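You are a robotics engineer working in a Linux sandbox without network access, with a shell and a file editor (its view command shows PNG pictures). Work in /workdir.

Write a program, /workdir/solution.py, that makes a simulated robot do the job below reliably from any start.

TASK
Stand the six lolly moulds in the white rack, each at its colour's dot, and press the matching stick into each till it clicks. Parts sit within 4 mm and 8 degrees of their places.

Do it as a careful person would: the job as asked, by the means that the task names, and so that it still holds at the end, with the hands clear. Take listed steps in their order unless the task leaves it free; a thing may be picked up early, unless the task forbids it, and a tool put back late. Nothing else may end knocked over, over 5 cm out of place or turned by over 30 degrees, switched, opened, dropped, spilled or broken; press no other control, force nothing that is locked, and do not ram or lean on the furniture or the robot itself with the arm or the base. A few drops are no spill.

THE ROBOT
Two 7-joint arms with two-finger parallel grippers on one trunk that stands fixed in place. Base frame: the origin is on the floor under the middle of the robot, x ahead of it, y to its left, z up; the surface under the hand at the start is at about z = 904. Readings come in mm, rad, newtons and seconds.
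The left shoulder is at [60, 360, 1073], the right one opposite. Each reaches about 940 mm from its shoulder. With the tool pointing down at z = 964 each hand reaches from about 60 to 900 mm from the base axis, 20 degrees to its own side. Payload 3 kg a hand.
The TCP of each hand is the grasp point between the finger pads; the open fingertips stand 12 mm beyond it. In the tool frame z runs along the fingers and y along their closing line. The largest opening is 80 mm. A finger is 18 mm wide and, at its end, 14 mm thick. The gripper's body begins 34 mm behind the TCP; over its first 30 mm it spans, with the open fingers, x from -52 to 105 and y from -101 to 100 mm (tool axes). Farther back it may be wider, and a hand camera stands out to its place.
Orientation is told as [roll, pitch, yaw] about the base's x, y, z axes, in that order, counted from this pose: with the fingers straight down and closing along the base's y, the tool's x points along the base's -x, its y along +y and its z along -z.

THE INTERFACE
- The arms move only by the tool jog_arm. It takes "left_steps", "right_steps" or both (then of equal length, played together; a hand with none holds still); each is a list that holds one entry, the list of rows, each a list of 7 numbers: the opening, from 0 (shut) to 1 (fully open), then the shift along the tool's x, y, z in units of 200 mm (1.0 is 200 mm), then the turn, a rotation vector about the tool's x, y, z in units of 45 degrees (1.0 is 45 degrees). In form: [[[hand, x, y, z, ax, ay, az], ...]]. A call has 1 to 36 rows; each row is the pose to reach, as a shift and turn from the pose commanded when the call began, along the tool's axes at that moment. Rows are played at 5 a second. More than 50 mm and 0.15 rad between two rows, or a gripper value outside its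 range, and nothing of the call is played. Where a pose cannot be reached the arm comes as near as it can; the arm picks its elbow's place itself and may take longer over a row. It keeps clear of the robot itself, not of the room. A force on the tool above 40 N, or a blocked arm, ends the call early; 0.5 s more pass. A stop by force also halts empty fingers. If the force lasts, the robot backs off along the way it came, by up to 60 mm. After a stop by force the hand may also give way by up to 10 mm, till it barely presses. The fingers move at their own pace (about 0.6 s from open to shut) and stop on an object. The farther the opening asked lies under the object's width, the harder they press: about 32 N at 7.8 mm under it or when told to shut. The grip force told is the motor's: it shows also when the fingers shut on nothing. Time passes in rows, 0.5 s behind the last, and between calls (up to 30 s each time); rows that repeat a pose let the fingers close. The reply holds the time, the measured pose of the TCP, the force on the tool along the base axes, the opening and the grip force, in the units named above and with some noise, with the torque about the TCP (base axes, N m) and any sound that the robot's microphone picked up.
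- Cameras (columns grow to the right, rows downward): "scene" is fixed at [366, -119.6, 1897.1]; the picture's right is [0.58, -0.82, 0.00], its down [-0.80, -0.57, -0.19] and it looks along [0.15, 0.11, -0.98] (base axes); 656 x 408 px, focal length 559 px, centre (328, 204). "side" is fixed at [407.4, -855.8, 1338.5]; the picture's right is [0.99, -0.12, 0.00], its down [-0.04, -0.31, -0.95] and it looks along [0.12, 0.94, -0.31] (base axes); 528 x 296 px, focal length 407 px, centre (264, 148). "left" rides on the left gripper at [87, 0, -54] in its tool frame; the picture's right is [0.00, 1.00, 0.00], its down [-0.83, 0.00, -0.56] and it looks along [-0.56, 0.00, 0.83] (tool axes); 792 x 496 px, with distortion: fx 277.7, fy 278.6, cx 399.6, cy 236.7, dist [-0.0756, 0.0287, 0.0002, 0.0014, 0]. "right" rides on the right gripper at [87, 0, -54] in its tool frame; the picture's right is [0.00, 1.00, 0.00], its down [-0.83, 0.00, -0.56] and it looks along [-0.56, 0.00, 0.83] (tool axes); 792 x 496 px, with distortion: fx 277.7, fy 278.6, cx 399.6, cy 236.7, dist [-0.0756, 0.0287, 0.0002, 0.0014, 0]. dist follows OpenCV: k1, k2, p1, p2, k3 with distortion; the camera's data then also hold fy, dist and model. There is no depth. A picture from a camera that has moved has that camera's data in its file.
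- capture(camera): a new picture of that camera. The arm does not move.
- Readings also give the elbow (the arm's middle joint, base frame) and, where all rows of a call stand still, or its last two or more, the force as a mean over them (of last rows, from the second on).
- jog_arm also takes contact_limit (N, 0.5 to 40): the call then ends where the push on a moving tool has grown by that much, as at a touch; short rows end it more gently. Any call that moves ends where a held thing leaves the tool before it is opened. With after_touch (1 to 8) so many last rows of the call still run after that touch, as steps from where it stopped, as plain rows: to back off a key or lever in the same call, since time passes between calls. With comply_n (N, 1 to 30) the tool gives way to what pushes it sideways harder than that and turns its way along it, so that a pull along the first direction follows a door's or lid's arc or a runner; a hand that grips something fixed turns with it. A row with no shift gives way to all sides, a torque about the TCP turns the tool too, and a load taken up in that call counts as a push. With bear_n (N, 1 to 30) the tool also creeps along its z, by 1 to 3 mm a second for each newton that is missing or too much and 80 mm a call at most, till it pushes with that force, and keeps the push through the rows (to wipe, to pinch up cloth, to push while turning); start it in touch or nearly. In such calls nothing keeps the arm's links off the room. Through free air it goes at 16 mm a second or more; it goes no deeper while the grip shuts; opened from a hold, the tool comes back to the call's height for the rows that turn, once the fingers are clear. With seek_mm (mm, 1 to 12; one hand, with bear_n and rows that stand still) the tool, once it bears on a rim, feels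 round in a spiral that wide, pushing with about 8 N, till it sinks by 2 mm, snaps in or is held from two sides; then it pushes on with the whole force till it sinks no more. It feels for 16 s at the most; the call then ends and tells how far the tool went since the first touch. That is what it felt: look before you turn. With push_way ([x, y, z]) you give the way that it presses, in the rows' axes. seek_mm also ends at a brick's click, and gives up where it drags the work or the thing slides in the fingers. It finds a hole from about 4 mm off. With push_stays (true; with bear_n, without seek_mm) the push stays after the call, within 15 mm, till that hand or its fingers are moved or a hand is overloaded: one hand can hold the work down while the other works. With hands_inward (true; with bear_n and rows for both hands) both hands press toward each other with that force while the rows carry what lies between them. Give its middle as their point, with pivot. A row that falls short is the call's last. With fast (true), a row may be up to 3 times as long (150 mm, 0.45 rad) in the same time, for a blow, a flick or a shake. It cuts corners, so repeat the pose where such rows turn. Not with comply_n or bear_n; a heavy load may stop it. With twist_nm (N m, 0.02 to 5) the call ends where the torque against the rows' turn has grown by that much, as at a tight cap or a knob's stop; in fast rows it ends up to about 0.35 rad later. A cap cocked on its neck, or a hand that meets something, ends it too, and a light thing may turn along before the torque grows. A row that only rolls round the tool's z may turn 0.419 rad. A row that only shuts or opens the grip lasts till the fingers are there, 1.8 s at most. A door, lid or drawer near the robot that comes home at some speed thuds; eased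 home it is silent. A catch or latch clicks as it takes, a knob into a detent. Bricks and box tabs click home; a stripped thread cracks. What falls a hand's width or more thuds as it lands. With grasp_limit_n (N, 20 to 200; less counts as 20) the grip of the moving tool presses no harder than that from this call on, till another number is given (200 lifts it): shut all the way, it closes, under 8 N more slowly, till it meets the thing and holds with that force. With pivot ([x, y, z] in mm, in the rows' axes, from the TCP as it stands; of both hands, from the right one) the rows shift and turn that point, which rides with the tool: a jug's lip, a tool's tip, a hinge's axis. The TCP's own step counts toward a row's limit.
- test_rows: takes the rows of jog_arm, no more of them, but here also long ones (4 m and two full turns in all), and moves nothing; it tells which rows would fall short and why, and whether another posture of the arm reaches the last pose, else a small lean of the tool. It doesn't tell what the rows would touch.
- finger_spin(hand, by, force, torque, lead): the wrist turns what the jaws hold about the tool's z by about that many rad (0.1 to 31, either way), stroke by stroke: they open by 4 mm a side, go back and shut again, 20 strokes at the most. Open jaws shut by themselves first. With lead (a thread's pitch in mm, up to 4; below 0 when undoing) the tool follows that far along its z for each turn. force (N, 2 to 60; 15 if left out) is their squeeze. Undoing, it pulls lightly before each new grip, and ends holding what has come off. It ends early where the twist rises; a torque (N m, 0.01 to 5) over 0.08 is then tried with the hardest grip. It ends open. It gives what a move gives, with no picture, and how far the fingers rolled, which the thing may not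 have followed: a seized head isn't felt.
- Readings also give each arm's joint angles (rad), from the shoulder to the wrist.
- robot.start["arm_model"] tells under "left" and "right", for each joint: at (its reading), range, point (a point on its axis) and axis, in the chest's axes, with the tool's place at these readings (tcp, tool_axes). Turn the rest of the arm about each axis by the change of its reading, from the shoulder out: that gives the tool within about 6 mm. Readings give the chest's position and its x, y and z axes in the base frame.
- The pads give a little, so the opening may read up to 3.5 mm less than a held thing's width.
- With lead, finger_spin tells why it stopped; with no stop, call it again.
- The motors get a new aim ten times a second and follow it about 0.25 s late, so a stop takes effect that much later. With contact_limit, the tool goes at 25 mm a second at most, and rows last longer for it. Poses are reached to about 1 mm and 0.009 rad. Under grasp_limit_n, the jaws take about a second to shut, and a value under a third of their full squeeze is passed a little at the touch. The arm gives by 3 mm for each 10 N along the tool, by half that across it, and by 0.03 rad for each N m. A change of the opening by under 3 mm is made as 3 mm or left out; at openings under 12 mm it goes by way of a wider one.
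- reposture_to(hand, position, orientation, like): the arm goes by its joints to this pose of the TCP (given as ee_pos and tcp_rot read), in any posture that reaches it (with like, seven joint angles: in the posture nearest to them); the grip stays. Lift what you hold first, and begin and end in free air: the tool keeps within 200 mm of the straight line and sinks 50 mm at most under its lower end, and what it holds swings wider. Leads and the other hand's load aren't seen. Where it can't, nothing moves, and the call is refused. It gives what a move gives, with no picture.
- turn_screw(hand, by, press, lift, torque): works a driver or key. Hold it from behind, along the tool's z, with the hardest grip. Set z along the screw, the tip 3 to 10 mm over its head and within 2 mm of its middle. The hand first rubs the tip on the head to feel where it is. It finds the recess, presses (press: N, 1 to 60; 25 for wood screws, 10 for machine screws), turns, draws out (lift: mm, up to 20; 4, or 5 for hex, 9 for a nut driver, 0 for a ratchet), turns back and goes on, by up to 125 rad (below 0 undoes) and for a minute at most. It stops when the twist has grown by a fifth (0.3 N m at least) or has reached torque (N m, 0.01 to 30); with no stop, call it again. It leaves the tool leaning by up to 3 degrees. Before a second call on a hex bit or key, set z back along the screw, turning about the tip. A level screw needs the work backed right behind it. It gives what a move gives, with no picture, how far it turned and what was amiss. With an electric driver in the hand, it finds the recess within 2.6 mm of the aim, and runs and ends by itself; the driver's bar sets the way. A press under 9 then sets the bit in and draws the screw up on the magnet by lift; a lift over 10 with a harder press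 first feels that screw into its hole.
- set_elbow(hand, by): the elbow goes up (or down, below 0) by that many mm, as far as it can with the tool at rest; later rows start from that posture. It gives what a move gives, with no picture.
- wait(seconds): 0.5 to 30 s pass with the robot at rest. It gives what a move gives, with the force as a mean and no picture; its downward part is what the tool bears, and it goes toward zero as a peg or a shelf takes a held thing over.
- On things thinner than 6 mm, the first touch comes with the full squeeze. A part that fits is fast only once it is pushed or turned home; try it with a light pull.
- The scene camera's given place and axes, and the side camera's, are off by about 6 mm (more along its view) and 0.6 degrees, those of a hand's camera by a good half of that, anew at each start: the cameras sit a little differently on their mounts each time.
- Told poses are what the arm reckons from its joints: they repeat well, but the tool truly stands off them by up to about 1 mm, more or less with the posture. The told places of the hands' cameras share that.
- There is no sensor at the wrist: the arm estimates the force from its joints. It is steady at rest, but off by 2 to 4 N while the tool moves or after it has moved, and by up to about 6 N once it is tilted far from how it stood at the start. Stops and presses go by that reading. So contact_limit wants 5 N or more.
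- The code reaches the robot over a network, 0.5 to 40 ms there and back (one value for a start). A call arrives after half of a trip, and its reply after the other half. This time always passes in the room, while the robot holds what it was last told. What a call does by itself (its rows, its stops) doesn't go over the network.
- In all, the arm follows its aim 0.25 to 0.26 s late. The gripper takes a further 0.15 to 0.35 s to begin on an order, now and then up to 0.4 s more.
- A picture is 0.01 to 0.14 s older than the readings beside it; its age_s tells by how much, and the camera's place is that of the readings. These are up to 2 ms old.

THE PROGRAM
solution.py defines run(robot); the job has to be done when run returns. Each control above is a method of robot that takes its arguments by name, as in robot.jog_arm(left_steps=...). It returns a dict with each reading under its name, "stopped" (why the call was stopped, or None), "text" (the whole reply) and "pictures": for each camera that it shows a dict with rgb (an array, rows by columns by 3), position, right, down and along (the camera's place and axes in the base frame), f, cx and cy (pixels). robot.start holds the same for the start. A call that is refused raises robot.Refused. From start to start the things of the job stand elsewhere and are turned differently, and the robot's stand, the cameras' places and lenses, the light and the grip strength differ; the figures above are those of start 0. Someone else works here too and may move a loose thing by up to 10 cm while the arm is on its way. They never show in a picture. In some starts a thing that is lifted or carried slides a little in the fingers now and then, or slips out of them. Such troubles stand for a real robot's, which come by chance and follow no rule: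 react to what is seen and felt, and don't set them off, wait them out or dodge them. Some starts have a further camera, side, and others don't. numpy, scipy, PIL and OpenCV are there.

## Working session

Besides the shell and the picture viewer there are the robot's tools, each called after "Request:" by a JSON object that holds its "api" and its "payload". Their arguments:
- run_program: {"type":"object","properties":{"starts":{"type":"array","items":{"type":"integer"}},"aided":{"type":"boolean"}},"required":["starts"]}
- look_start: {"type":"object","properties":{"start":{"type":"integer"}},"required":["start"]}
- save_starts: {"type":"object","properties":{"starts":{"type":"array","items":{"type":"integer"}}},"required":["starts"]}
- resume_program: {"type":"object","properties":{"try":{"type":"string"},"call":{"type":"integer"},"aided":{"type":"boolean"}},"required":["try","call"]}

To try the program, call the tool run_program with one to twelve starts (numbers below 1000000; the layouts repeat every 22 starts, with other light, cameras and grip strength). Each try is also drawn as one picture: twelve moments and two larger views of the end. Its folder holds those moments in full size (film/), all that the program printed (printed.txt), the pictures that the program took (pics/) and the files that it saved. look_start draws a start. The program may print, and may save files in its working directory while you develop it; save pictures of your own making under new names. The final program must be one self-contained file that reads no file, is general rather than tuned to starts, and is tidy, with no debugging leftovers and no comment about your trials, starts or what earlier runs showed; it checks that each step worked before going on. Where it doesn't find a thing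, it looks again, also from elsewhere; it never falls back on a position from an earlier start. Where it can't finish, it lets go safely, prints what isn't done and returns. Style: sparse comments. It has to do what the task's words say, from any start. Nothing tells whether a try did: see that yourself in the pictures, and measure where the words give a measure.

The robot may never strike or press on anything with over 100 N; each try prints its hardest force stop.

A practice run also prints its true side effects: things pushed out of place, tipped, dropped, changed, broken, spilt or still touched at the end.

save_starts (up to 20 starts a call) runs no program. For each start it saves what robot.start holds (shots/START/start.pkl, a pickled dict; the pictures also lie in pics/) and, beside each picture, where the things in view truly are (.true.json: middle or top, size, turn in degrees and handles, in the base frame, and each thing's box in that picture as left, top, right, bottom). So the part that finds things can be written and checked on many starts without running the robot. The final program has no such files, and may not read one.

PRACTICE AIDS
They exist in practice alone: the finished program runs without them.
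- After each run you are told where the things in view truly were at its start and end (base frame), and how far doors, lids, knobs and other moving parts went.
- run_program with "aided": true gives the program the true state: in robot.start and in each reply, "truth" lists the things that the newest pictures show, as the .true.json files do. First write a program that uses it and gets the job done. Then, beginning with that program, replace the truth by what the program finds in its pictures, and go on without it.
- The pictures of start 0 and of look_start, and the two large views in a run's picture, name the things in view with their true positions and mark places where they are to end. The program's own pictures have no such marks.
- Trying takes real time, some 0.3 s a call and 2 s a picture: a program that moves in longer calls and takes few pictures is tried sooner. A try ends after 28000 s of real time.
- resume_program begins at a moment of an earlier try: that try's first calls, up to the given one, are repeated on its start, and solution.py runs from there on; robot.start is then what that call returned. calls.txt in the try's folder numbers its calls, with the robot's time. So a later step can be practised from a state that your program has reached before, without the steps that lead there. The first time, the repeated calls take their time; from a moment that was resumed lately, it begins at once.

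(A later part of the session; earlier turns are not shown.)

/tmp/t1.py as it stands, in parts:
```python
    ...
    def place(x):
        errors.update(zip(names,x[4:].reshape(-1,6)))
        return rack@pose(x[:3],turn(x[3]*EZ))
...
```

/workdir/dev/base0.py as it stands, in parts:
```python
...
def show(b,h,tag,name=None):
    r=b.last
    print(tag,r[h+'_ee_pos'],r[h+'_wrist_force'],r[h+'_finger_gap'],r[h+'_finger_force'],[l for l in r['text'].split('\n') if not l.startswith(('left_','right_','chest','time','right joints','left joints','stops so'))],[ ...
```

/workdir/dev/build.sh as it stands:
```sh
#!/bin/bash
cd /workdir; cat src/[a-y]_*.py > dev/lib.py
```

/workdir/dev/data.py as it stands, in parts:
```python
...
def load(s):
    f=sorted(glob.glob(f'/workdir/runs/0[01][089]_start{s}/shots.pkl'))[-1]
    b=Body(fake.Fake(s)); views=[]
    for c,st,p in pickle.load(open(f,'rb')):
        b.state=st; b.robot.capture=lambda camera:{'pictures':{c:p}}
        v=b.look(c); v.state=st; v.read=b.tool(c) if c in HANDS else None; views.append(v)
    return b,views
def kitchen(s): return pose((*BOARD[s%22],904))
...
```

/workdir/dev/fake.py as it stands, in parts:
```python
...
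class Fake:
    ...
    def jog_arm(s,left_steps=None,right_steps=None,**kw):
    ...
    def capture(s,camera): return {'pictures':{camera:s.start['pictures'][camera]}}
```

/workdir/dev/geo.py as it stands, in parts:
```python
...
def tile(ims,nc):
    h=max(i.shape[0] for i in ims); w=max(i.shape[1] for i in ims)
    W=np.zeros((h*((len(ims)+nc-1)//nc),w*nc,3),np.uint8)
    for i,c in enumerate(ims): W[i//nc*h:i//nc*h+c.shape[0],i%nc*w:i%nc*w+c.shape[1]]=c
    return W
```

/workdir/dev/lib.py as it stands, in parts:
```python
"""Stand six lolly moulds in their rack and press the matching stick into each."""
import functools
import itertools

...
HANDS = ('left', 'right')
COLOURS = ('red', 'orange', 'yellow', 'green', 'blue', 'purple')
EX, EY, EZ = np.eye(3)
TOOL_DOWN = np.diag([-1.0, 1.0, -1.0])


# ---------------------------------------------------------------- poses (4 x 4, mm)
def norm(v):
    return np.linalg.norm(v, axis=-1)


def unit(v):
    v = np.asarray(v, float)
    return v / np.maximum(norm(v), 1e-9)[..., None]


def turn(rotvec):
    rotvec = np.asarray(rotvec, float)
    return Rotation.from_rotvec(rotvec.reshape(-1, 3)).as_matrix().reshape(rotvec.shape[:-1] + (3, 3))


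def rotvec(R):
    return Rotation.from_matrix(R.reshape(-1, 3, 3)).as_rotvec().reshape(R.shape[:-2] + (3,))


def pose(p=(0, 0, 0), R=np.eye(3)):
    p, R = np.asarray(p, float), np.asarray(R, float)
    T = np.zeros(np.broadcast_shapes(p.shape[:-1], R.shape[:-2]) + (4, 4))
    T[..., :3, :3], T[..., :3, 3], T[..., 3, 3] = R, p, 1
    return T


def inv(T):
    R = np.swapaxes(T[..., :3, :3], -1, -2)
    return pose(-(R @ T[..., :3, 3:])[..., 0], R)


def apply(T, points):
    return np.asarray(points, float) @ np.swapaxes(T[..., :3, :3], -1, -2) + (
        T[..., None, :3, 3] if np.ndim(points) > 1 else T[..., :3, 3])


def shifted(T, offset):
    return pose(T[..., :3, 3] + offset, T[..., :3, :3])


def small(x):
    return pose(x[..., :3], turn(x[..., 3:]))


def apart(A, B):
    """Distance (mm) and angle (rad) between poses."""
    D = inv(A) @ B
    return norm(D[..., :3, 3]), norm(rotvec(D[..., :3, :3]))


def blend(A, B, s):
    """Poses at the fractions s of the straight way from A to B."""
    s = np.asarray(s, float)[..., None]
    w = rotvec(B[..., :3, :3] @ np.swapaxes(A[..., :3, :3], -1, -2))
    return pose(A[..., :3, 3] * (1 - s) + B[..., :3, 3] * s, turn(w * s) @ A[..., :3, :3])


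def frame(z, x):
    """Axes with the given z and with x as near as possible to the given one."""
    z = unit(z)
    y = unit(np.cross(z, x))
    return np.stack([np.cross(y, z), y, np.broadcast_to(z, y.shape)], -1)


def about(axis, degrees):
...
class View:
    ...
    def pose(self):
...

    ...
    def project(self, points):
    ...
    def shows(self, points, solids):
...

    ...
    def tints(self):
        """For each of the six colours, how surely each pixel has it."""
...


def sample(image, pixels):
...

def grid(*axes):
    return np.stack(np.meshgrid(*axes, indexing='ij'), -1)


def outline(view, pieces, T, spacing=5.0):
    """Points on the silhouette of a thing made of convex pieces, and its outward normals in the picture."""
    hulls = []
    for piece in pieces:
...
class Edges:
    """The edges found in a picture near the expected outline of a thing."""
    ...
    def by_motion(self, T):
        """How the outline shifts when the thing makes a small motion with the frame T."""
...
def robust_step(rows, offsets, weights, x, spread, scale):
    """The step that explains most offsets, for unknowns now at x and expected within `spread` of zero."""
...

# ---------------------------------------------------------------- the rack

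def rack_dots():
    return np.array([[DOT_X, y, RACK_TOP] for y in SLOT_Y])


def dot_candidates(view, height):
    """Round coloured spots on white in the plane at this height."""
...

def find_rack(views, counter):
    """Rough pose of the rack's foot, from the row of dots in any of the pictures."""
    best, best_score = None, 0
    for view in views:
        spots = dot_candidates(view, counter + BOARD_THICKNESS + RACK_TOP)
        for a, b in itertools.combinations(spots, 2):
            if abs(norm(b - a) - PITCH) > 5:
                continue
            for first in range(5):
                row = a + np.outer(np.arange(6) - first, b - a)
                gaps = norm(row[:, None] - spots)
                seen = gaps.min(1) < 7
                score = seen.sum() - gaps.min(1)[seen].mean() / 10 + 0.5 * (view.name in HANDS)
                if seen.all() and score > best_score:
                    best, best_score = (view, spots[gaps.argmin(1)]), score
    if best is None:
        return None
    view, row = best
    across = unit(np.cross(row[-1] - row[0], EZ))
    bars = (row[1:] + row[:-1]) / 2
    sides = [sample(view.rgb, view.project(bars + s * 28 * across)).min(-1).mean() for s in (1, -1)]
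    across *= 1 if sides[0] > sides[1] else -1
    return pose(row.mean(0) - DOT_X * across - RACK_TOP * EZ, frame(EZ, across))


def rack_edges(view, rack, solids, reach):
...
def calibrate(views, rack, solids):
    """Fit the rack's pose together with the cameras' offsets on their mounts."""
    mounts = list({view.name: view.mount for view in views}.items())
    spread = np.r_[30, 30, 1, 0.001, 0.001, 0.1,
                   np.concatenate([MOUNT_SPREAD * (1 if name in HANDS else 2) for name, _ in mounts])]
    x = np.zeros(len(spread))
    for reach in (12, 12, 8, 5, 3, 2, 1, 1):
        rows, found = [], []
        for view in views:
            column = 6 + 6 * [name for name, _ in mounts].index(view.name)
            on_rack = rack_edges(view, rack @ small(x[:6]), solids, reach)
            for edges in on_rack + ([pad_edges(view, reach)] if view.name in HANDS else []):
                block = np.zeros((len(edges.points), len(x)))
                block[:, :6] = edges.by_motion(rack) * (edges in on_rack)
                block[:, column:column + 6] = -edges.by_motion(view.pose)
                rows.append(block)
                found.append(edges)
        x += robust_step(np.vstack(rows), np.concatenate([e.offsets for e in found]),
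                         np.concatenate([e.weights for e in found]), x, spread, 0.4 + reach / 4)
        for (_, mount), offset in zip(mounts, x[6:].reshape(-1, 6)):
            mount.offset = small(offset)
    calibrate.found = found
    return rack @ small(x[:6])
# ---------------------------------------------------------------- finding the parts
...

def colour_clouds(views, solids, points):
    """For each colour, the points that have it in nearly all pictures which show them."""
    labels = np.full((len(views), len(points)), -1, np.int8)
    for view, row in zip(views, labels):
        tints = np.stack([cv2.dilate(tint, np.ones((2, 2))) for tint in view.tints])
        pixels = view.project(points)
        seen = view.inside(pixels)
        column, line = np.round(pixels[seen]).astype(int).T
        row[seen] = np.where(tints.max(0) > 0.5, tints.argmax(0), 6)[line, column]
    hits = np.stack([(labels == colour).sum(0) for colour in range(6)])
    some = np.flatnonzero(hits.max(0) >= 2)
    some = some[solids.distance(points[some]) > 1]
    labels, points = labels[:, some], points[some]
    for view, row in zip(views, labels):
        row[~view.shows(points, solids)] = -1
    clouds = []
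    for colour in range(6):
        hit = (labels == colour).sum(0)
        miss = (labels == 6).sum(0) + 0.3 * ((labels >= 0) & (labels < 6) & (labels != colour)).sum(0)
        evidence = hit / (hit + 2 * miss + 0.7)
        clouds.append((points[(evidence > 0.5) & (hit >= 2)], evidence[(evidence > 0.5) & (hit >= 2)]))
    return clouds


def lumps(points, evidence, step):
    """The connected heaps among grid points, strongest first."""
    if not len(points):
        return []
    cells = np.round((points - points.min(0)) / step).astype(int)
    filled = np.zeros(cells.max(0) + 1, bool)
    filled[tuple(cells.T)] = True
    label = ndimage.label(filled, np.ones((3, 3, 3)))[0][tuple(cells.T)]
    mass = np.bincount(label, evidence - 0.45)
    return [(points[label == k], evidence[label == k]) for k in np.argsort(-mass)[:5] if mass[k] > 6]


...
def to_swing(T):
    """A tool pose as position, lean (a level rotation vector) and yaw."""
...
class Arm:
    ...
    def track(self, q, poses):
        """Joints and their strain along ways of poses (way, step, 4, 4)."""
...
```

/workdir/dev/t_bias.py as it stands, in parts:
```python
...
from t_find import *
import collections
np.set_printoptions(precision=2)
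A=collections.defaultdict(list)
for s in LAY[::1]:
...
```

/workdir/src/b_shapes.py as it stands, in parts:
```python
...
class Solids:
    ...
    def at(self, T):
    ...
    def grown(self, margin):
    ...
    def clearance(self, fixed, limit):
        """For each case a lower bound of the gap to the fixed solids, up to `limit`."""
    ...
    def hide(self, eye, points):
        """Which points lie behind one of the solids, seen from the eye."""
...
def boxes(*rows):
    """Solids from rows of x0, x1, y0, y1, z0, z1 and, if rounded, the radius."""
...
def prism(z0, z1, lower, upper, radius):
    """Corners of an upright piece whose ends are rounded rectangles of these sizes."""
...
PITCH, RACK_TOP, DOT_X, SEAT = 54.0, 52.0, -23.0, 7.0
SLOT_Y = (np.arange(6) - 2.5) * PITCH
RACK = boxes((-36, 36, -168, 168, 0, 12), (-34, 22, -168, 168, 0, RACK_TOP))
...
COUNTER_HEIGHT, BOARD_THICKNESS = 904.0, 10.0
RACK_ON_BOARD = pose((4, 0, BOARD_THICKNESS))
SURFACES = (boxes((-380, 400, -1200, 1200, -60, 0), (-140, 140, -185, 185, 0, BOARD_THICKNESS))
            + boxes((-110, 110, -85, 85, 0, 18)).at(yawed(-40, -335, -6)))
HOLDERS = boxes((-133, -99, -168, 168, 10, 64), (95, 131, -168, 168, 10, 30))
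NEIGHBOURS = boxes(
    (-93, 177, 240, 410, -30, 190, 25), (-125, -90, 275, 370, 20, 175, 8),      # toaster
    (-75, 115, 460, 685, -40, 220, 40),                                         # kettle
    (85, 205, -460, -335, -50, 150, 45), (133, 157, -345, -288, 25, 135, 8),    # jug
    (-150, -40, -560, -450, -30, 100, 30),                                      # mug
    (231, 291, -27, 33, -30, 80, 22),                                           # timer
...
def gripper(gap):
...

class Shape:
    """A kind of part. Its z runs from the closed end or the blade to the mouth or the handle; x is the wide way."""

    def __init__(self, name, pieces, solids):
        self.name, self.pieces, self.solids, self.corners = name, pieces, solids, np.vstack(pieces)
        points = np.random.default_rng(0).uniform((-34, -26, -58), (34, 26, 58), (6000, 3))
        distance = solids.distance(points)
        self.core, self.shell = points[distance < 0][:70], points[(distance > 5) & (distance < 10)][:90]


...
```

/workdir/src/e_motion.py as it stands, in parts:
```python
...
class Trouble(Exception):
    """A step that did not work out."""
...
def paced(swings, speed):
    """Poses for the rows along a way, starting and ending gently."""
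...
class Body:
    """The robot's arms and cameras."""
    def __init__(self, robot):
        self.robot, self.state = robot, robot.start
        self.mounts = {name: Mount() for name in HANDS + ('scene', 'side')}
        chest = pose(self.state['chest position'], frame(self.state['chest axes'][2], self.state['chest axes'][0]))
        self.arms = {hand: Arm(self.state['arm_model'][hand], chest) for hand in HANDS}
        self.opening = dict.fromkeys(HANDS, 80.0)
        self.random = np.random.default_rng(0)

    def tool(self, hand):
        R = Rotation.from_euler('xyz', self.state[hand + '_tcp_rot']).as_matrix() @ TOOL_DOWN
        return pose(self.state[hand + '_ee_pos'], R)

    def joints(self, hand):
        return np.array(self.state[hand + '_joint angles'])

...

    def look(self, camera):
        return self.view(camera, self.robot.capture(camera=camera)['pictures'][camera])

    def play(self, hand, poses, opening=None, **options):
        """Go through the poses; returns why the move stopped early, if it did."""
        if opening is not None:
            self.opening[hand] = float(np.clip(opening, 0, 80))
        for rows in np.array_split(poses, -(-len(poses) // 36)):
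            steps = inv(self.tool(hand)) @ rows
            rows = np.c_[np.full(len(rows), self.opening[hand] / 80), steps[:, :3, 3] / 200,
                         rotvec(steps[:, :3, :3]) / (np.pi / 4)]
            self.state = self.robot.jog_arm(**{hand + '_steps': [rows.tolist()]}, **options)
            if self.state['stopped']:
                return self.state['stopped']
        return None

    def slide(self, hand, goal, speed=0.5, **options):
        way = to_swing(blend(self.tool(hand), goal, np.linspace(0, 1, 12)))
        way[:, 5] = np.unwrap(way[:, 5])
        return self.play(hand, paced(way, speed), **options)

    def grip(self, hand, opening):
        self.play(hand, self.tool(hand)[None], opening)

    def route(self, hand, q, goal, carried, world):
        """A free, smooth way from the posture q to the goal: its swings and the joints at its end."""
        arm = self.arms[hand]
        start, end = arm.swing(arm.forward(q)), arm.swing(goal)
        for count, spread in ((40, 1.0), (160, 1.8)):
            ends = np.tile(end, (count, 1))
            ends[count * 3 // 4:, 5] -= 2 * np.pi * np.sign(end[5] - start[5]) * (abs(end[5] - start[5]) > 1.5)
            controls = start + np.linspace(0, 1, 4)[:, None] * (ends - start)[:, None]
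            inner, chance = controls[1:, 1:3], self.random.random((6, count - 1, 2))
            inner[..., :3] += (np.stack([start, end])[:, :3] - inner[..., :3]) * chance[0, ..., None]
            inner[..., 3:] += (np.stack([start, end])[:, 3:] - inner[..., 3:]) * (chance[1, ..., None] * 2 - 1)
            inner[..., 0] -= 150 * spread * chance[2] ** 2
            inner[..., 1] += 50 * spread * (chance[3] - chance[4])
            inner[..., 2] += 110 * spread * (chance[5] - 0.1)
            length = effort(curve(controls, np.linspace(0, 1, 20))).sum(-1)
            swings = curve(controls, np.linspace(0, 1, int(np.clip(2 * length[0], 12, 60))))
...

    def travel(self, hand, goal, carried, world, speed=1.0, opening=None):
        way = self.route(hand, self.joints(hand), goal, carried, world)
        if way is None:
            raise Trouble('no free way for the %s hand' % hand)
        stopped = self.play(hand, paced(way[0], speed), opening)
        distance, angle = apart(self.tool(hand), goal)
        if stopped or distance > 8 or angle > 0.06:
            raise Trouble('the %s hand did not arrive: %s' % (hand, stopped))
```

```bash
cd /workdir; python3 - <<'E'
import re
s=open('src/a_core.py').read()
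s=s.replace("import functools\n","import collections\nimport functools\n")
s=s.replace("TOOL_DOWN = np.diag([-1.0, 1.0, -1.0])\n","TOOL_DOWN = np.diag([-1.0, 1.0, -1.0])\nHALF_TURN = np.diag([-1.0, -1.0, 1.0, 1.0])\n")
s=s.replace('''def small(x):''','''def raised(T, height):
    return shifted(T, np.multiply.outer(height, EZ))


def small(x):''')
s+='''

def grid(*axes):
    return np.stack(np.meshgrid(*axes, indexing='ij'), -1)


'''
open('src/a_core.py','w').write(s)

s=open('src/b_shapes.py').read()
old=s[s.index('class Shape'):]
new='''class Grasps:
    """Tool poses in a part's frame, each with its twin for the part turned by half a turn."""

    def __init__(self, poses, widths, costs):
        self.poses, self.widths, self.costs = np.stack([poses, HALF_TURN @ poses]), widths, costs


class Shape:
    """A kind of part. Its z runs from the closed end or the blade to the mouth or the handle; x is the wide way."""

    def __init__(self, name, height, pieces, solids, rests, holds):
        self.name, self.height, self.pieces, self.solids = name, height, pieces, solids
        self.corners = np.vstack(pieces)
        self.rests = np.array([about(axis, -tilt) for axis, tilt in rests])
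        points = np.random.default_rng(0).uniform((-34, -26, -58), (34, 26, 58), (6000, 3))
        distance = solids.distance(points)
        self.core, self.shell = points[distance < 0][:70], points[(distance > 5) & (distance < 10)][:90]
        self.grasps = Grasps(*map(np.concatenate, zip(*(self.grasps_on(*hold) for hold in holds))))

    def grasps_on(self, slab, closing, points, margin, cost):
        """The grasps at these points that pinch the slab and keep `margin` off the rest of the part."""
        ways = about(closing, np.arange(0, 360, 15)) @ np.roll(closing, 1)
        poses = pose(grid(*points).reshape(-1, 1, 3), frame(ways, np.cross(closing, ways))).reshape(-1, 4, 4)
        pad = apply(poses, grid(np.linspace(-8, 8, 9), [0], np.linspace(-5, 11, 9)).reshape(-1, 3))
        covered = (slab.distance(pad.reshape(-1, 3)) < 0).reshape(len(poses), -1).mean(1)
        width = 2 * abs(slab.half[0] @ closing)
        free = gripper(width + 2 * margin).at(poses).clearance(self.solids, 9) > margin - 0.2
        good = free & (covered > 0.18)
        return poses[good], np.full(good.sum(), width), cost + 2 * (1 - covered[good]) ** 2

    def lying(self, rests, step):
        return (about(EZ, np.arange(0, 360, step))[:, None] @ self.rests[rests]).reshape(-1, 3, 3)


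TUBE, TUBE_LEVELS = boxes((-19.5, 19.5, -11.5, 11.5, -40, 40)), (30, 21, 5, -12, -28)
MOULD = Shape(
    'mould', SEAT + 40, [prism(-39.8, 39.7, (32.8, 17), (38.7, 22.7), 3)],
    boxes((-17.5, 17.5, -9.5, 9.5, -40, -13, 2), (-18.5, 18.5, -10.5, 10.5, -17, 17, 2),
          (-19.5, 19.5, -11.5, 11.5, 13, 40, 2)),
    rests=((EX, 88), (EX, 0), (EY, 88), (EX, 180)),
    holds=((TUBE, EY, ([0], [0], TUBE_LEVELS), 3, 0), (TUBE, EY, ([-10, 10], [0], TUBE_LEVELS), 3, 0.5),
           (TUBE, EX, ([0], [-7, 0, 7], TUBE_LEVELS), 3, 0.3)))

HANDLE, CAP = boxes((-9, 9, -6, 6, 7, 45)), boxes((-22, 22, -14, 14, 3.4, 7.3))
HANDLE_END = [(40 + 7 * np.sin(a), 4 + 14 * np.cos(a)) for a in np.radians([0, 30, 60, 90])]
STICK = Shape(
    'stick', SEAT + 77,
    [prism(-46.8, -3, (10.6, 3), (10.6, 3), 1), prism(-3.8, 4, (30.4, 15.6), (30.4, 15.6), 2),
     prism(3.5, 7.3, (43.8, 27.8), (43.8, 27.8), 5),
     np.vstack([prism(6, z, (18, 12), (width, 12), 2) for z, width in HANDLE_END])],
    boxes((-5.3, 5.3, -1.5, 1.5, -47, -3), (-15.2, 15.2, -7.8, 7.8, -3.8, 4, 1), (-22, 22, -14, 14, 3.4, 7.3, 1),
          (-9, 9, -6, 6, 4, 47, 3)),
    rests=((EX, 102), (EX, 0), (EY, 111)),
    holds=((HANDLE, EY, ([0], [0], [23, 28, 36]), 3, 0), (HANDLE, EY, ([-5, 5], [0], [23, 28]), 3, 0.3),
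           (HANDLE, EX, ([0], [-7, -4, 0, 4, 7], [22, 27, 34]), 3, 0.3),
           (CAP, EZ, ([0], [20.5], [5.35]), 0.5, 1.5), (CAP, -EZ, ([0], [20.5], [5.35]), 0.5, 1.5),
           (CAP, EZ, ([28], [0], [5.35]), 0.5, 1.5), (CAP, -EZ, ([28], [0], [5.35]), 0.5, 1.5)))
'''
s=s.replace(old,new)
open('src/b_shapes.py','w').write(s)

s=open('src/c_view.py').read()
s=s.replace('''def grid(*axes):
    return np.stack(np.meshgrid(*axes, indexing='ij'), -1)


''','')
s=s.replace('''# ---------------------------------------------------------------- the rack

def rack_dots():
    return np.array([[DOT_X, y, RACK_TOP] for y in SLOT_Y])


''','''Fit = collections.namedtuple('Fit', 'T agreement seen')


def refine(edges_at, T, spread, axes, reaches):
    """The pose near T that suits the edges best, the share of the outline that they confirm, and its length."""
    x, best = np.zeros(6), Fit(T, 0.0, 0)
    for reach in reaches:
        found = edges_at(best.T, reach)
        if not found:
            return Fit(T, 0.0, 0)
        rows = np.vstack([e.by_motion(axes @ pose(x[:3])) for e in found])
        offsets, weights = np.concatenate([e.offsets for e in found]), np.concatenate([e.weights for e in found])
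        step = robust_step(rows, offsets, weights, x, np.array(spread, float), 0.6 + reach / 4)
        x += step
        confirmed = weights * np.exp(-((offsets - rows @ step) / 1.6) ** 2)
        best = Fit(axes @ small(x) @ inv(axes) @ T, confirmed.sum() / (len(weights) + 8), len(weights))
    return best


# ---------------------------------------------------------------- the rack

''')
s=s.replace("def find_rack(views, counter):","def find_rack(views):").replace("dot_candidates(view, counter + BOARD_THICKNESS","dot_candidates(view, COUNTER_HEIGHT + BOARD_THICKNESS")
s=s.replace("    calibrate.found = found\n","")
s+='''

def balance_white(views, rack, solids):
    points = apply(rack, grid([-28, -20], SLOT_Y[1:] - PITCH / 2, [RACK_TOP + 0.5]).reshape(-1, 3))
    for mount in {view.mount for view in views}:
        whites = np.vstack([sample(view.rgb, view.project(points))[view.shows(points, solids)]
                            for view in views if view.mount is mount])
        if len(whites):
            mount.white = np.median(whites, 0) / np.median(whites, 0).mean()


def read_dots(views, rack, solids):
    """For each colour the slot whose dot has it."""
    dots, votes = apply(rack, grid([DOT_X], SLOT_Y, [RACK_TOP + 0.5]).reshape(-1, 3)), np.zeros((6, 6))
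    for view in views:
        votes += np.stack([sample(tint, view.project(dots)) for tint in view.tints]) * view.shows(dots, solids)
    colours, slots = linear_sum_assignment(-votes)
    return slots if (votes[colours, slots] > 0.5).sum() >= 5 else None


'''
open('src/c_view.py','w').write(s)

s=open('src/c_wparts.py').read()
clouds=s[s.index('def colour_clouds'):s.index('def lumps')]
new='''# ---------------------------------------------------------------- the parts

VOXEL = 4.0
FREE, LEVEL = (30, 30, 30, 0.5, 0.5, 0.5), (5, 5, 0.3, 0.005, 0.005, 0.2)


'''+clouds+'''def heaps(points, evidence):
    """The connected heaps among grid points, strongest first."""
    if not len(points):
        return []
    cells = np.round((points - points.min(0)) / VOXEL).astype(int)
    filled = np.zeros(cells.max(0) + 1, bool)
    filled[tuple(cells.T)] = True
    label = ndimage.label(filled, np.ones((3, 3, 3)))[0][tuple(cells.T)]
    mass = np.bincount(label, evidence - 0.45)
    return [(points[label == k], evidence[label == k]) for k in np.argsort(-mass)[:4] if mass[k] > 10]


def guesses(shape, points, evidence):
    """Unlike poses in which the shape fills the heap and leaves little of it around."""
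    weights = (evidence - 0.45) ** 2
    middle = np.average(points, 0, weights)
    corner = np.round((middle - points[0]) / VOXEL) * VOXEL + points[0] - 30 * VOXEL
    cells = np.round((points - corner) / VOXEL).astype(int)
    within = ((cells >= 0) & (cells <= 60)).all(1)
    volume = np.zeros((61, 61, 61), np.float32)
    volume[tuple(cells[within].T)] = evidence[within] ** 2
    strides, shifts = np.array([61 * 61, 61, 1]), grid(*[np.arange(-3, 4)] * 3).reshape(-1, 3)
    shifts = shifts[norm(shifts) < 3.5]
    long = np.linalg.eigh(np.cov(points.T, aweights=weights))[1][:, 2]
    ways = unit(np.random.default_rng(0).normal(size=(260, 3)))
    ways = np.vstack([ways[np.abs(ways @ long) > 0.8], long, -long])
    leaning = (frame(ways, (0.6, 0.8, 0.01))[:, None] @ about(EZ, np.arange(0, 180, 22.5))).reshape(-1, 3, 3)
    for R in (leaning, shape.lying(slice(None), 10)):
        score = 0
        for probes, sign in ((shape.core, 1), (shape.shell, -1)):
            cells = np.round((probes - shape.core.mean(0)) @ R.transpose(0, 2, 1) / VOXEL).astype(int) + 30
            score = score + sign * volume.ravel()[(cells @ strides)[..., None] + shifts @ strides].mean(1)
        poses = pose(corner + (30 + shifts[score.argmax(1)]) * VOXEL - R @ shape.core.mean(0), R)
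        score = score.max(1)
        for _ in range(3):
            best = poses[score.argmax()]
            score[(R[:, :, 2] @ best[:3, 2] > 0.85) & (np.abs(R[:, :, 0] @ best[:3, 0]) > 0.8)] = -9
            yield best


def best_of(fits):
    return max(fits, key=lambda fit: fit.agreement, default=Fit(None, 0.0, 0))


class Part:
    def __init__(self, shape, colour):
        self.shape, self.colour, self.name = shape, colour, '%s %s' % (COLOURS[colour], shape.name)
        self.T, self.clicked, self.tries = None, False, 0

    def solids(self):
        return boxes() if self.T is None else self.shape.solids.at(self.T)


class Scene:
    """What is known of the counter and the things on it."""

    def __init__(self, rack):
        self.rack, self.kitchen, self.slots = rack, rack @ inv(RACK_ON_BOARD), None
        self.parts = [Part(shape, colour) for shape in (MOULD, STICK) for colour in range(6)]

    def partner(self, part):
        return self.parts[self.parts.index(part) - 6]

    def surfaces(self):
        return SURFACES.at(self.kitchen)

    def things(self, without=None):
        return sum((part.solids() for part in self.parts if part is not without), (NEIGHBOURS + HOLDERS).at(self.kitchen))

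    def obstacles(self, without=None):
        return self.things(without) + RACK.at(self.rack)

    def goal(self, part):
        return self.rack @ pose((0, SLOT_Y[self.slots[part.colour]], part.shape.height), about(EZ, 90))

    def in_place(self, part):
        if part.T is None:
            return False
        distance, angle = apart(self.goal(part), np.stack([part.T, part.T @ HALF_TURN]))
        return distance[0] < 4 and angle.min() < np.radians(8)

    def done(self, part):
        return self.in_place(part) and (part.shape is MOULD or part.clicked)

    def study_rack(self, views):
        """Measure the cameras on the rack, and read its dots."""
        self.rack = calibrate(views, self.rack, self.things())
        self.kitchen = self.rack @ inv(RACK_ON_BOARD)
        balance_white(views, self.rack, self.things())
        self.slots = read_dots(views, self.rack, self.things())

    def follow_rack(self, views, start=None, reaches=(5, 3, 1.5, 1)):
        """Update the rack's pose, and that of the parts in it; false if it is not where it should show."""
        start, solids = self.rack if start is None else start, self.things()
        fit = refine(lambda T, reach: [edges for view in views for edges in rack_edges(view, T, solids, reach)],
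                     start, (reaches[0], reaches[0], 0.01, 1e-4, 1e-4, reaches[0] / 200), start, reaches)
        if fit.agreement > 0.4 and fit.seen > 40:
            for part in filter(self.in_place, self.parts):
                part.T = fit.T @ inv(self.rack) @ part.T
            self.rack = fit.T
        return fit.agreement > 0.25 or fit.seen < 80

    def fit(self, part, T, views, spread=FREE, axes=None, reaches=(6, 4, 2, 2)):
        solids, alike = self.obstacles(part), self.partner(part).solids()

        def edges_at(now, reach):
            found = []
            for view in views:
                points, normals = outline(view, part.shape.pieces, now, 4)
                eye = view.pose[:3, 3]
                shown = view.shows(points, solids) & ~alike.hide(eye, 2 * points - eye)
                if shown.sum() >= 6:
                    pixels = max(3, reach * view.focal[0] / norm(now[:3, 3] - eye))
                    found.append(Edges(view, points[shown], normals[shown], view.tints[part.colour], pixels))
            return found

        return refine(edges_at, T, spread, pose(T[:3, 3]) if axes is None else axes, reaches)

    def settled(self, part, fit, views):
        """The fit, bettered by letting the part rest as it would on a level surface, if the pictures agree."""
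        ups = np.vstack([part.shape.rests[:, 2], part.shape.rests[:, 2] * (-1, -1, 1)]) @ fit.T[:3, :3].T
        up = ups[ups[:, 2].argmax()]
        if up[2] < np.cos(np.radians(12)):
            return fit
        T = pose(fit.T[:3, 3], turn(np.cross(up, EZ)) @ fit.T[:3, :3])
        gap = self.surfaces().distance(apply(T, part.shape.corners)).min()
        lands = gap < (2.5 if T[2, 2] > 0.9 else 10)
        resting = self.fit(part, raised(T, -gap * lands), views, LEVEL[:2] + (0.3 if lands else 3,) + LEVEL[3:])
        return resting if resting.agreement > fit.agreement - 0.04 else fit

    def plausible(self, part, fit):
        if fit.agreement < 0.4 or fit.seen < 30:
            return False
        corners, partner = apply(fit.T, part.shape.corners), self.partner(part)
        sunk = -NEIGHBOURS.at(self.kitchen).distance(apply(fit.T, part.shape.core)).min()
        borne = (self.surfaces() + self.obstacles(part)).distance(corners).min() < 8
        return borne and sunk < 10 and (partner.T is None or norm(partner.T[:3, 3] - fit.T[:3, 3]) > 18)

    def search(self, part, heap, views):
        best = best_of(self.fit(part, T, views, reaches=(9, 7, 4, 2)) for T in guesses(part.shape, *heap))
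        if best.agreement < 0.25:
            return best
        turns = np.array([np.eye(3), about(EX, 180), about(EZ, 45), about(EZ, 90), about(EZ, 135)])
        return self.settled(part, best_of(self.fit(part, T, views) for T in best.T @ pose(R=turns)), views)

    def locate(self, views):
        """Confirm the parts whose poses are known, and search for the others."""
        self.confirm(views, 0.45)
        if all(part.T is not None for part in self.parts):
            return
        points = grid(np.arange(-380, 300, VOXEL), np.arange(-440, 440, VOXEL), np.arange(3, 145, VOXEL))
        clouds = colour_clouds(views, self.obstacles(), points.reshape(-1, 3) + self.kitchen[:3, 3])
        for least in (0.55, 0.4):
            for part in self.parts:
                if part.T is None:
                    points, evidence = clouds[part.colour]
                    free = (self.obstacles().distance(points) > 1) & (self.partner(part).solids() + self.surfaces()
                                                                      ).distance(points).__gt__(2)
                    fits = (self.search(part, heap, views) for heap in heaps(points[free], evidence[free]))
                    best = best_of(fit for fit in fits if self.plausible(part, fit))
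                    part.T = best.T if best.agreement > least else None
        self.confirm(views, 0.35)

    def confirm(self, views, least):
        for part in self.parts:
            if part.T is not None:
                fit = self.settled(part, self.fit(part, part.T, views, (8, 8, 8, 0.2, 0.2, 0.2)), views)
                part.T = fit.T if fit.agreement > least else None


'''
new=new.replace('''                    free = (self.obstacles().distance(points) > 1) & (self.partner(part).solids() + self.surfaces()
                                                                      ).distance(points).__gt__(2)
''','''                    free = (self.obstacles() + self.partner(part).solids().grown(4)).distance(points) > 1
''')
open('src/c_wparts.py','w').write(new)
E
cat > dev/t_loc.py <<'E'
import sys; sys.path.insert(0,'/workdir/dev')
from data import *
np.set_printoptions(linewidth=200,suppress=True,precision=1)
POSES=pickle.load(open('/workdir/dev/poses.pkl','rb'))
def prep(s):
    b,V=load(s); st=start(s); b.state=st
    sc=Scene(find_rack([b.view(n,p) for n,p in st['pictures'].items()])); sc.study_rack(V); return b,V,sc
if __name__=='__main__':
  E=[]
  for s in map(int,sys.argv[1:]):
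    t=time.time(); b,V,sc=prep(s); sc.locate(V)
    if list(sc.slots)!=[5,4,3,2,1,0]: print(s,'slots',sc.slots)
    for p in sc.parts:
        if p.T is None: print(s,p.name,'missing'); continue
        T=POSES[s,p.shape.name,COLOURS[p.colour]]; d,a=apart(p.T,np.stack([T,T@HALF_TURN])); f=sc.fit(p,p.T,V,(.1,.1,.1,.001,.001,.001),reaches=(2,))
        E.append((*(p.T[:3,3]-T[:3,3]),np.degrees(a.min()),f.agreement*100,time.time()-t))
        if d[0]>2.2 or a.min()>.07 or f.agreement<.55: print(s,p.name,p.T[:3,3]-T[:3,3],'ang %.0f tilt %.0f/%.0f agr %.2f n %d'%(np.degrees(a.min()),np.degrees(np.arccos(p.T[2,2].clip(-1,1))),np.degrees(np.arccos(T[2,2].clip(-1,1))),f.agreement,f.seen))
  E=np.array(E); print(E.mean(0),E.std(0))
E
cat > dev/t_locall.sh <<'E'
cd /workdir; bash dev/build.sh; export OMP_NUM_THREADS=1 OPENBLAS_NUM_THREADS=1
python3 dev/t_loc.py 1 2 3 4 5 6 7 8 9 11 > /tmp/f1.txt 2>&1 & python3 dev/t_loc.py 12 14 15 16 17 18 19 20 21 0 10 > /tmp/f2.txt 2>&1; wait; cat /tmp/f1.txt /tmp/f2.txt
E
bash dev/build.sh; time python3 -c "
import sys; sys.path.insert(0,'dev')
from lib import *
for s in (MOULD,STICK): print(s.grasps.poses.shape,np.unique(s.grasps.widths,return_counts=True),s.rests[:,2].round(2))
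"; OMP_NUM_THREADS=1 python3 dev/t_loc.py 4
```

```text
(2, 398, 4, 4) (array([23., 39.]), array([173, 225])) [[ 0.   -1.    0.03]
 [ 0.    0.    1.  ]
 [ 1.    0.    0.03]
 [ 0.   -0.   -1.  ]]
(2, 260, 4, 4) (array([ 3.9, 12. , 18. ]), array([  8,  73, 179])) [[ 0.   -0.98 -0.21]
 [ 0.    0.    1.  ]
 [ 0.93  0.   -0.36]]
4 orange stick [ 0.6 -0.   0.8] ang 1 tilt 102/101 agr 0.53 n 333
[ 0.6  0.3 -0.1  1.3 73.3 18. ] [0.3 0.4 0.5 1.  9.2 0. ]
real	0m0.604s
user	0m0.656s
sys	0m0.074s
```

```bash
cd /workdir; bash dev/t_locall.sh
```

```text
4 orange stick [ 0.6 -0.   0.8] ang 1 tilt 102/101 agr 0.53 n 333
6 yellow stick [-0.  -1.9  1.1] ang 2 tilt 102/102 agr 0.78 n 314
9 orange mould [ 1.9 -1.4  0.4] ang 2 tilt 88/88 agr 0.76 n 333
9 green stick [ 1.2 -1.7  0.7] ang 0 tilt 111/111 agr 0.54 n 354
[ 0.  -0.2  0.2  0.9 77.5 17.2] [0.5 0.5 0.5 0.8 7.1 1.2]
12 orange mould [ 0.8  0.3 -0.2] ang 5 tilt 88/88 agr 0.84 n 342
14 green mould [-0.5  1.5 -0.4] ang 1 tilt 0/0 agr 0.50 n 386
17 yellow mould [2.3 0.2 0.3] ang 2 tilt 88/88 agr 0.65 n 260
17 green stick [-0.7  0.9  0.8] ang 4 tilt 102/101 agr 0.69 n 345
18 orange mould [ 0.1 -0.1 -2.5] ang 1 tilt 1/0 agr 0.67 n 291
18 yellow stick [-0.1 -0.2 -3.3] ang 2 tilt 0/0 agr 0.55 n 136
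19 orange mould [ 0.9 -0.5  0.1] ang 6 tilt 88/91 agr 0.89 n 335
21 orange mould [-0.2  0.2 -0.5] ang 4 tilt 88/91 agr 0.84 n 349
[-0.1  0.  -0.1  1.  77.  17. ] [0.5 0.6 0.6 1.1 8.  0.9]
```

```bash
cd /workdir; python3 - <<'E'
s=open('src/b_shapes.py').read()
s=s.replace("SURFACES = (boxes((-380, 400, -1200, 1200, -60, 0), (-140, 140, -185, 185, 0, BOARD_THICKNESS))","SURFACES = (boxes((-380, 400, -1200, 1200, -60, 0), (-140, 140, -185, 185, 0, BOARD_THICKNESS),\n                  (-130, -102, -160, 160, 0, 14))")
open('src/b_shapes.py','w').write(s)
s=open('src/c_wparts.py').read()
s=s.replace("lands = gap < (2.5 if T[2, 2] > 0.9 else 10)","lands = gap < (3.5 if T[2, 2] > 0.9 else 10)")
s=s.replace("return resting if resting.agreement > fit.agreement - 0.04 else fit","return resting if resting.agreement > fit.agreement - (0.12 if gap < -1.5 else 0.04) else fit")
open('src/c_wparts.py','w').write(s)

s=open('src/e_motion.py').read()
old=s[s.index("        self.opening = dict.fromkeys"):s.index("    def joints")]
new='''        self.opening = dict.fromkeys(HANDS, 80.0)
        self.aims = {hand: self.tool(hand) for hand in HANDS}
        self.random = np.random.default_rng(0)

    def tool(self, hand):
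        R = Rotation.from_euler('xyz', self.state[hand + '_tcp_rot']).as_matrix() @ TOOL_DOWN
        return pose(self.state[hand + '_ee_pos'], R)

'''
s=s.replace(old,new)
old=s[s.index("    def look(self"):s.index("    def route")]
new='''    def look(self, camera):
        view = self.view(camera, self.robot.capture(camera=camera)['pictures'][camera])
        if camera in HANDS:
            self.aims[camera] = view.tool
        return view

    def play(self, hand, poses, opening=None, **options):
        """Go through the poses; returns why the move stopped early, if it did."""
        if opening is not None:
            self.opening[hand] = float(np.clip(opening, 0, 80))
        for rows in np.array_split(poses, -(-len(poses) // 36)):
            steps = inv(self.aims[hand]) @ rows
            steps = np.c_[np.full(len(rows), self.opening[hand] / 80), steps[:, :3, 3] / 200,
                          rotvec(steps[:, :3, :3]) / (np.pi / 4)]
            try:
                self.state = self.robot.jog_arm(**{hand + '_steps': [steps.tolist()]}, **options)
            except self.robot.Refused as refusal:
                raise Trouble('a move was refused: %s' % refusal)
            distance, angle = apart(self.tool(hand), rows[-1])
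            followed = not self.state['stopped'] and distance < 12 and angle < 0.05
            self.aims[hand] = rows[-1] if followed else self.tool(hand)
            if self.state['stopped']:
                return self.state['stopped']
        return None

    def slide(self, hand, goal, speed=0.4, **options):
        way = to_swing(blend(self.aims[hand], goal, np.linspace(0, 1, 12)))
        way[:, 5] = np.unwrap(way[:, 5])
        return self.play(hand, paced(way, speed), **options)

    def descend(self, hand, goal, force):
        """Line up over the goal and sink to it slowly, stopping at a touch of this force."""
        drop = self.aims[hand][2, 3] - goal[2, 3]
        return self.play(hand, raised(goal, np.linspace(drop, 0, int(abs(drop) // 12) + 3)[1:]), contact_limit=force)

    def grip(self, hand, opening):
        self.play(hand, self.aims[hand][None], opening)

'''
s=s.replace(old,new)
old=s[s.index("    def travel"):]
new='''    def follow(self, hand, way, speed, opening=None):
        poses = paced(way, speed)
        stopped = self.play(hand, poses, opening)
        distance, angle = apart(self.tool(hand), poses[-1])
        if stopped or distance > 8 or angle > 0.06:
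            raise Trouble('the %s hand did not arrive: %s' % (hand, stopped))

    def travel(self, hand, goal, world):
        """Take the empty hand to the goal and open it; false if there is no free way."""
        way = self.route(hand, self.joints(hand), goal, gripper(80), world)
        if way is not None:
            self.follow(hand, way[0], 1.0, 80)
        return way is not None


'''
s=s.replace(old,new)
open('src/e_motion.py','w').write(s)
E
cat > src/f_plan.py <<'E'
# ---------------------------------------------------------------- planning

SPARE, REGRASP = 12.0, 3.0


def crowding(room, least, ample):
    return np.where(room < least, np.inf, (1 - room / ample) ** 2)


def hover_over(tool, carried, world):
    """The lowest pose straight above at which the hand and its load are well clear."""
    heights = np.arange(35, 150, 6)
    return raised(tool, heights[np.argmax(carried.at(raised(tool, heights)).clearance(world, 18) - 0.05 * heights)])


class Planner:
    """Rates grasps, and chains them by way of spots on the free counter where one grasp won't do."""

    def __init__(self, scene, arms):
        self.scene, self.arms = scene, arms

    def rate(self, grasps, T, part, hands=HANDS, spare=SPARE):
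        """For each hand, twin and grasp the cost of coming down to the part at T."""
        surfaces, obstacles = self.scene.surfaces(), self.scene.obstacles(part)
        tools = (T @ grasps.poses).reshape(-1, 4, 4)
        openings = np.tile(grasps.widths + spare, 2)
        tilt = np.arccos(np.clip(-tools[:, 2, 2], -1, 1))
        live = np.flatnonzero(tilt < 1.4)
        hand = gripper(openings[live]).at(tools[live])
        cost = tilt[live] ** 2 + crowding(hand.clearance(surfaces, 4), 0.5, 4)
        room = np.full(len(live), 12.0)
        for height in (0, 14, 32, 55, 80):
            free = np.isfinite(cost) & (room >= 1.5)
            live, cost, room = live[free], cost[free], room[free]
            if len(live):
                hand = gripper(openings[live]).at(raised(tools[live], height))
                room = np.minimum(room, hand.clearance(obstacles, 12))
        cost += 8 * crowding(room, 1.5, 12)
        costs = np.full((len(hands), len(tools)), np.inf)
        for row, arm in zip(costs, map(self.arms.get, hands)):
            if len(live):
                q = arm.reach(raised(tools[live], 80), arm.rest)[0]
                joints, strain = arm.track(q, raised(tools[live, None], np.array([80, 40, 0])))
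                room = arm.solids(joints[:, ::2]).clearance(surfaces + obstacles, 25).min(1)
                row[live] = cost + 2 * strain.max(1) + 3 * crowding(room, 5, 25)
        return costs.reshape(len(hands), 2, -1)

    def stops(self, part):
        """Poses on the free counter in which the part may be put down for a new grasp."""
        poses, things = [], self.scene.obstacles(part)
        R = part.shape.lying([0], 20) if part.shape is STICK else np.vstack(
            [part.shape.lying([0], 30), part.shape.lying([1], 22.5)[:8]])
        for side in (-1, 0, 1):
            spots = grid(np.arange(-300, -205, 15), side * 120 + np.arange(-60, 61, 20), [0]).reshape(-1, 3)
            room = np.minimum(things.distance(apply(self.scene.kitchen, spots + 20 * EZ)), 125)
            spot = spots[np.argmax(room - 0.1 * norm(spots - (-260, side * 120, 0)))]
            lowest = (R[:, 2] @ part.shape.corners.T).min(1)
            poses.append(self.scene.kitchen @ pose(spot - np.outer(lowest, EZ), R))
        poses = np.vstack(poses)
        return poses[part.shape.solids.at(poses).clearance(things, 30) > 20]

    @functools.lru_cache(2)
    def stop_costs(self, shape, part):
        stops = self.stops(part)
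        return stops, np.array([self.rate(shape.grasps, T, part).min(1) for T in stops])

    def onward(self, part, enough):
        """The cost of finishing with each grasp in each hand, and from each of the stops."""
        grasps = part.shape.grasps
        held = self.rate(grasps, self.scene.goal(part), part).min(1) + grasps.costs
        if enough(held):
            return held, [], []
        stops, costs = self.stop_costs(part.shape, part)
        for _ in range(2):
            values = REGRASP + (costs + held).min((1, 2), initial=np.inf)
            held = np.minimum(held, (costs + values[:, None, None]).min(0, initial=np.inf) + grasps.costs)
        return held, stops, values

    def picks(self, part):
        """Ways to take the part, best first: cost, hand, tool pose, the grasp that results, and the opening."""
        grasps, options = part.shape.grasps, []
        leaning = part.shape is MOULD and 0.3 < part.T[2, 2] < 0.99
        skews = np.array([0, -15, 15, -28, 28] if leaning else [0])
        poses, spares = part.T @ pose(R=about(EZ, skews)), SPARE + 0.5 * np.abs(skews)
        costs = np.array([self.rate(grasps, T, part, spare=spare) + abs(skew) / 12
                          for T, skew, spare in zip(poses, skews, spares)])
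        if np.isinf(costs.min()):
            return options
        held = self.onward(part, lambda held: (costs + held[:, None]).min() < costs.min() + REGRASP + 1)[0]
        costs += held[:, None]
        for index in np.argsort(costs, None)[:60]:
            skew, hand, twin, k = np.unravel_index(index, costs.shape)
            if np.isfinite(costs.flat[index]):
                options.append(Pick(costs.flat[index], HANDS[hand], poses[skew] @ grasps.poses[twin, k],
                                    grasps.poses[twin, k], grasps.widths[k], grasps.widths[k] + spares[skew]))
        return options

    def puts(self, part, hand, grasp, width):
        """Ways to put the held part down, best first: cost, tool pose, and whether that is its place."""
        grasps, goal = Grasps(grasp[None], np.array([width]), 0), self.scene.goal(part)
        costs = self.rate(grasps, goal, part, [hand]).ravel()
        options = [Put(cost, goal @ twin[0], True) for cost, twin in zip(costs, grasps.poses)]
        if costs.min() > REGRASP + 2:
            for T, value in zip(*self.onward(part, lambda held: False)[1:]):
                costs = self.rate(grasps, T, part, [hand]).ravel()
                options += [Put(cost + min(value, 40), T @ twin[0], False) for cost, twin in zip(costs, grasps.poses)]
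        return sorted((option for option in options if np.isfinite(option.cost)), key=lambda option: option.cost)


Pick = collections.namedtuple('Pick', 'cost hand tool grasp width opening')
Put = collections.namedtuple('Put', 'cost tool final')


E
python3 - <<'E'
s=open('/workdir/src/f_plan.py').read()
s=s.replace('''    @functools.lru_cache(2)
    def stop_costs(self, shape, part):
        stops = self.stops(part)
        return stops, np.array([self.rate(shape.grasps, T, part).min(1) for T in stops])

''','')
s=s.replace('''        stops, costs = self.stop_costs(part.shape, part)
''','''        if part not in self.tables:
            stops = self.stops(part)
            self.tables[part] = stops, np.array([self.rate(grasps, T, part).min(1) for T in stops])
        stops, costs = self.tables[part]
''')
s=s.replace("self.scene, self.arms = scene, arms","self.scene, self.arms, self.tables = scene, arms, {}")
open('/workdir/src/f_plan.py','w').write(s)
E
cat > dev/t_plan.py <<'E'
import sys; sys.path.insert(0,'/workdir/dev')
from data import *
np.set_printoptions(linewidth=200,suppress=True,precision=1)
POSES=pickle.load(open('/workdir/dev/poses.pkl','rb'))
def scene(s):
    sc=Scene(kitchen(s)@RACK_ON_BOARD); sc.slots=np.arange(6)[::-1]
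    for p in sc.parts: p.T=POSES[s,p.shape.name,COLOURS[p.colour]].copy()
    return sc
def desc(T): 
    s=to_swing(T); return 'tilt %.0f yaw %.0f'%(np.degrees(norm(s[3:5])),np.degrees(s[5]))
if __name__=='__main__':
  for s in map(int,sys.argv[1:]):
    b=Body(fake.Fake(s)); sc=scene(s)
    while True:
        P=Planner(sc,b.arms); t=time.time()
        pend=[p for p in sc.parts if not sc.in_place(p)]; pend=[p for p in pend if p.shape is MOULD] or pend
        if not pend: break
        o=[(P.picks(p),p) for p in pend]; o=[(x[0],p) for x,p in o if x]
        if not o: print(s,'STUCK',[p.name for p in pend]); pend[0].T=sc.goal(pend[0]); continue
        k,p=min(o,key=lambda x:x[0].cost); u=P.puts(p,k.hand,k.grasp,k.width)[0]
        if k.cost>2.5: print(s,p.name,'%.1f'%k.cost,k.hand,desc(k.tool),k.grasp[:3,3],'w',k.width,'->','%.1f'%u.cost,desc(u.tool),u.final,'t %.1f'%(time.time()-t))
        p.T=u.tool@inv(k.grasp)
E
bash dev/build.sh; OMP_NUM_THREADS=1 timeout 500 python3 dev/t_plan.py 0
```

```text
0 red mould 2.6 right tilt 15 yaw 90 [-10.   0.  30.] w 23.0 -> 0.2 tilt 15 yaw 90 True t 1.7Traceback (most recent call last):
  File "/workdir/dev/t_plan.py", line 20, in <module>
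    k,p=min(o,key=lambda x:x[0].cost); u=P.puts(p,k.hand,k.grasp,k.width)[0]
                                         ~~~~~~^^^^^^^^^^^^^^^^^^^^^^^^^^
  File "/workdir/dev/lib.py", line 1103, in puts
    costs = self.rate(grasps, T, part, [hand]).ravel()
            ~~~~~~~~~^^^^^^^^^^^^^^^^^^^^^^^^^
  File "/workdir/dev/lib.py", line 1030, in rate
    cost = tilt[live] ** 2 + crowding(hand.clearance(surfaces, 4), 0.5, 4)
                                      ~~~~~~~~~~~~~~^^^^^^^^^^^^^
  File "/workdir/dev/lib.py", line 123, in clearance
    low, high = (b.reshape(len(T), -1, 3) for b in self.bounds())
    ^^^^^^^^^
  File "/workdir/dev/lib.py", line 123, in <genexpr>
    low, high = (b.reshape(len(T), -1, 3) for b in self.bounds())
                 ~~~~~~~~~^^^^^^^^^^^^^^^
ValueError: cannot reshape array of size 0 into shape (0,newaxis,3)
```

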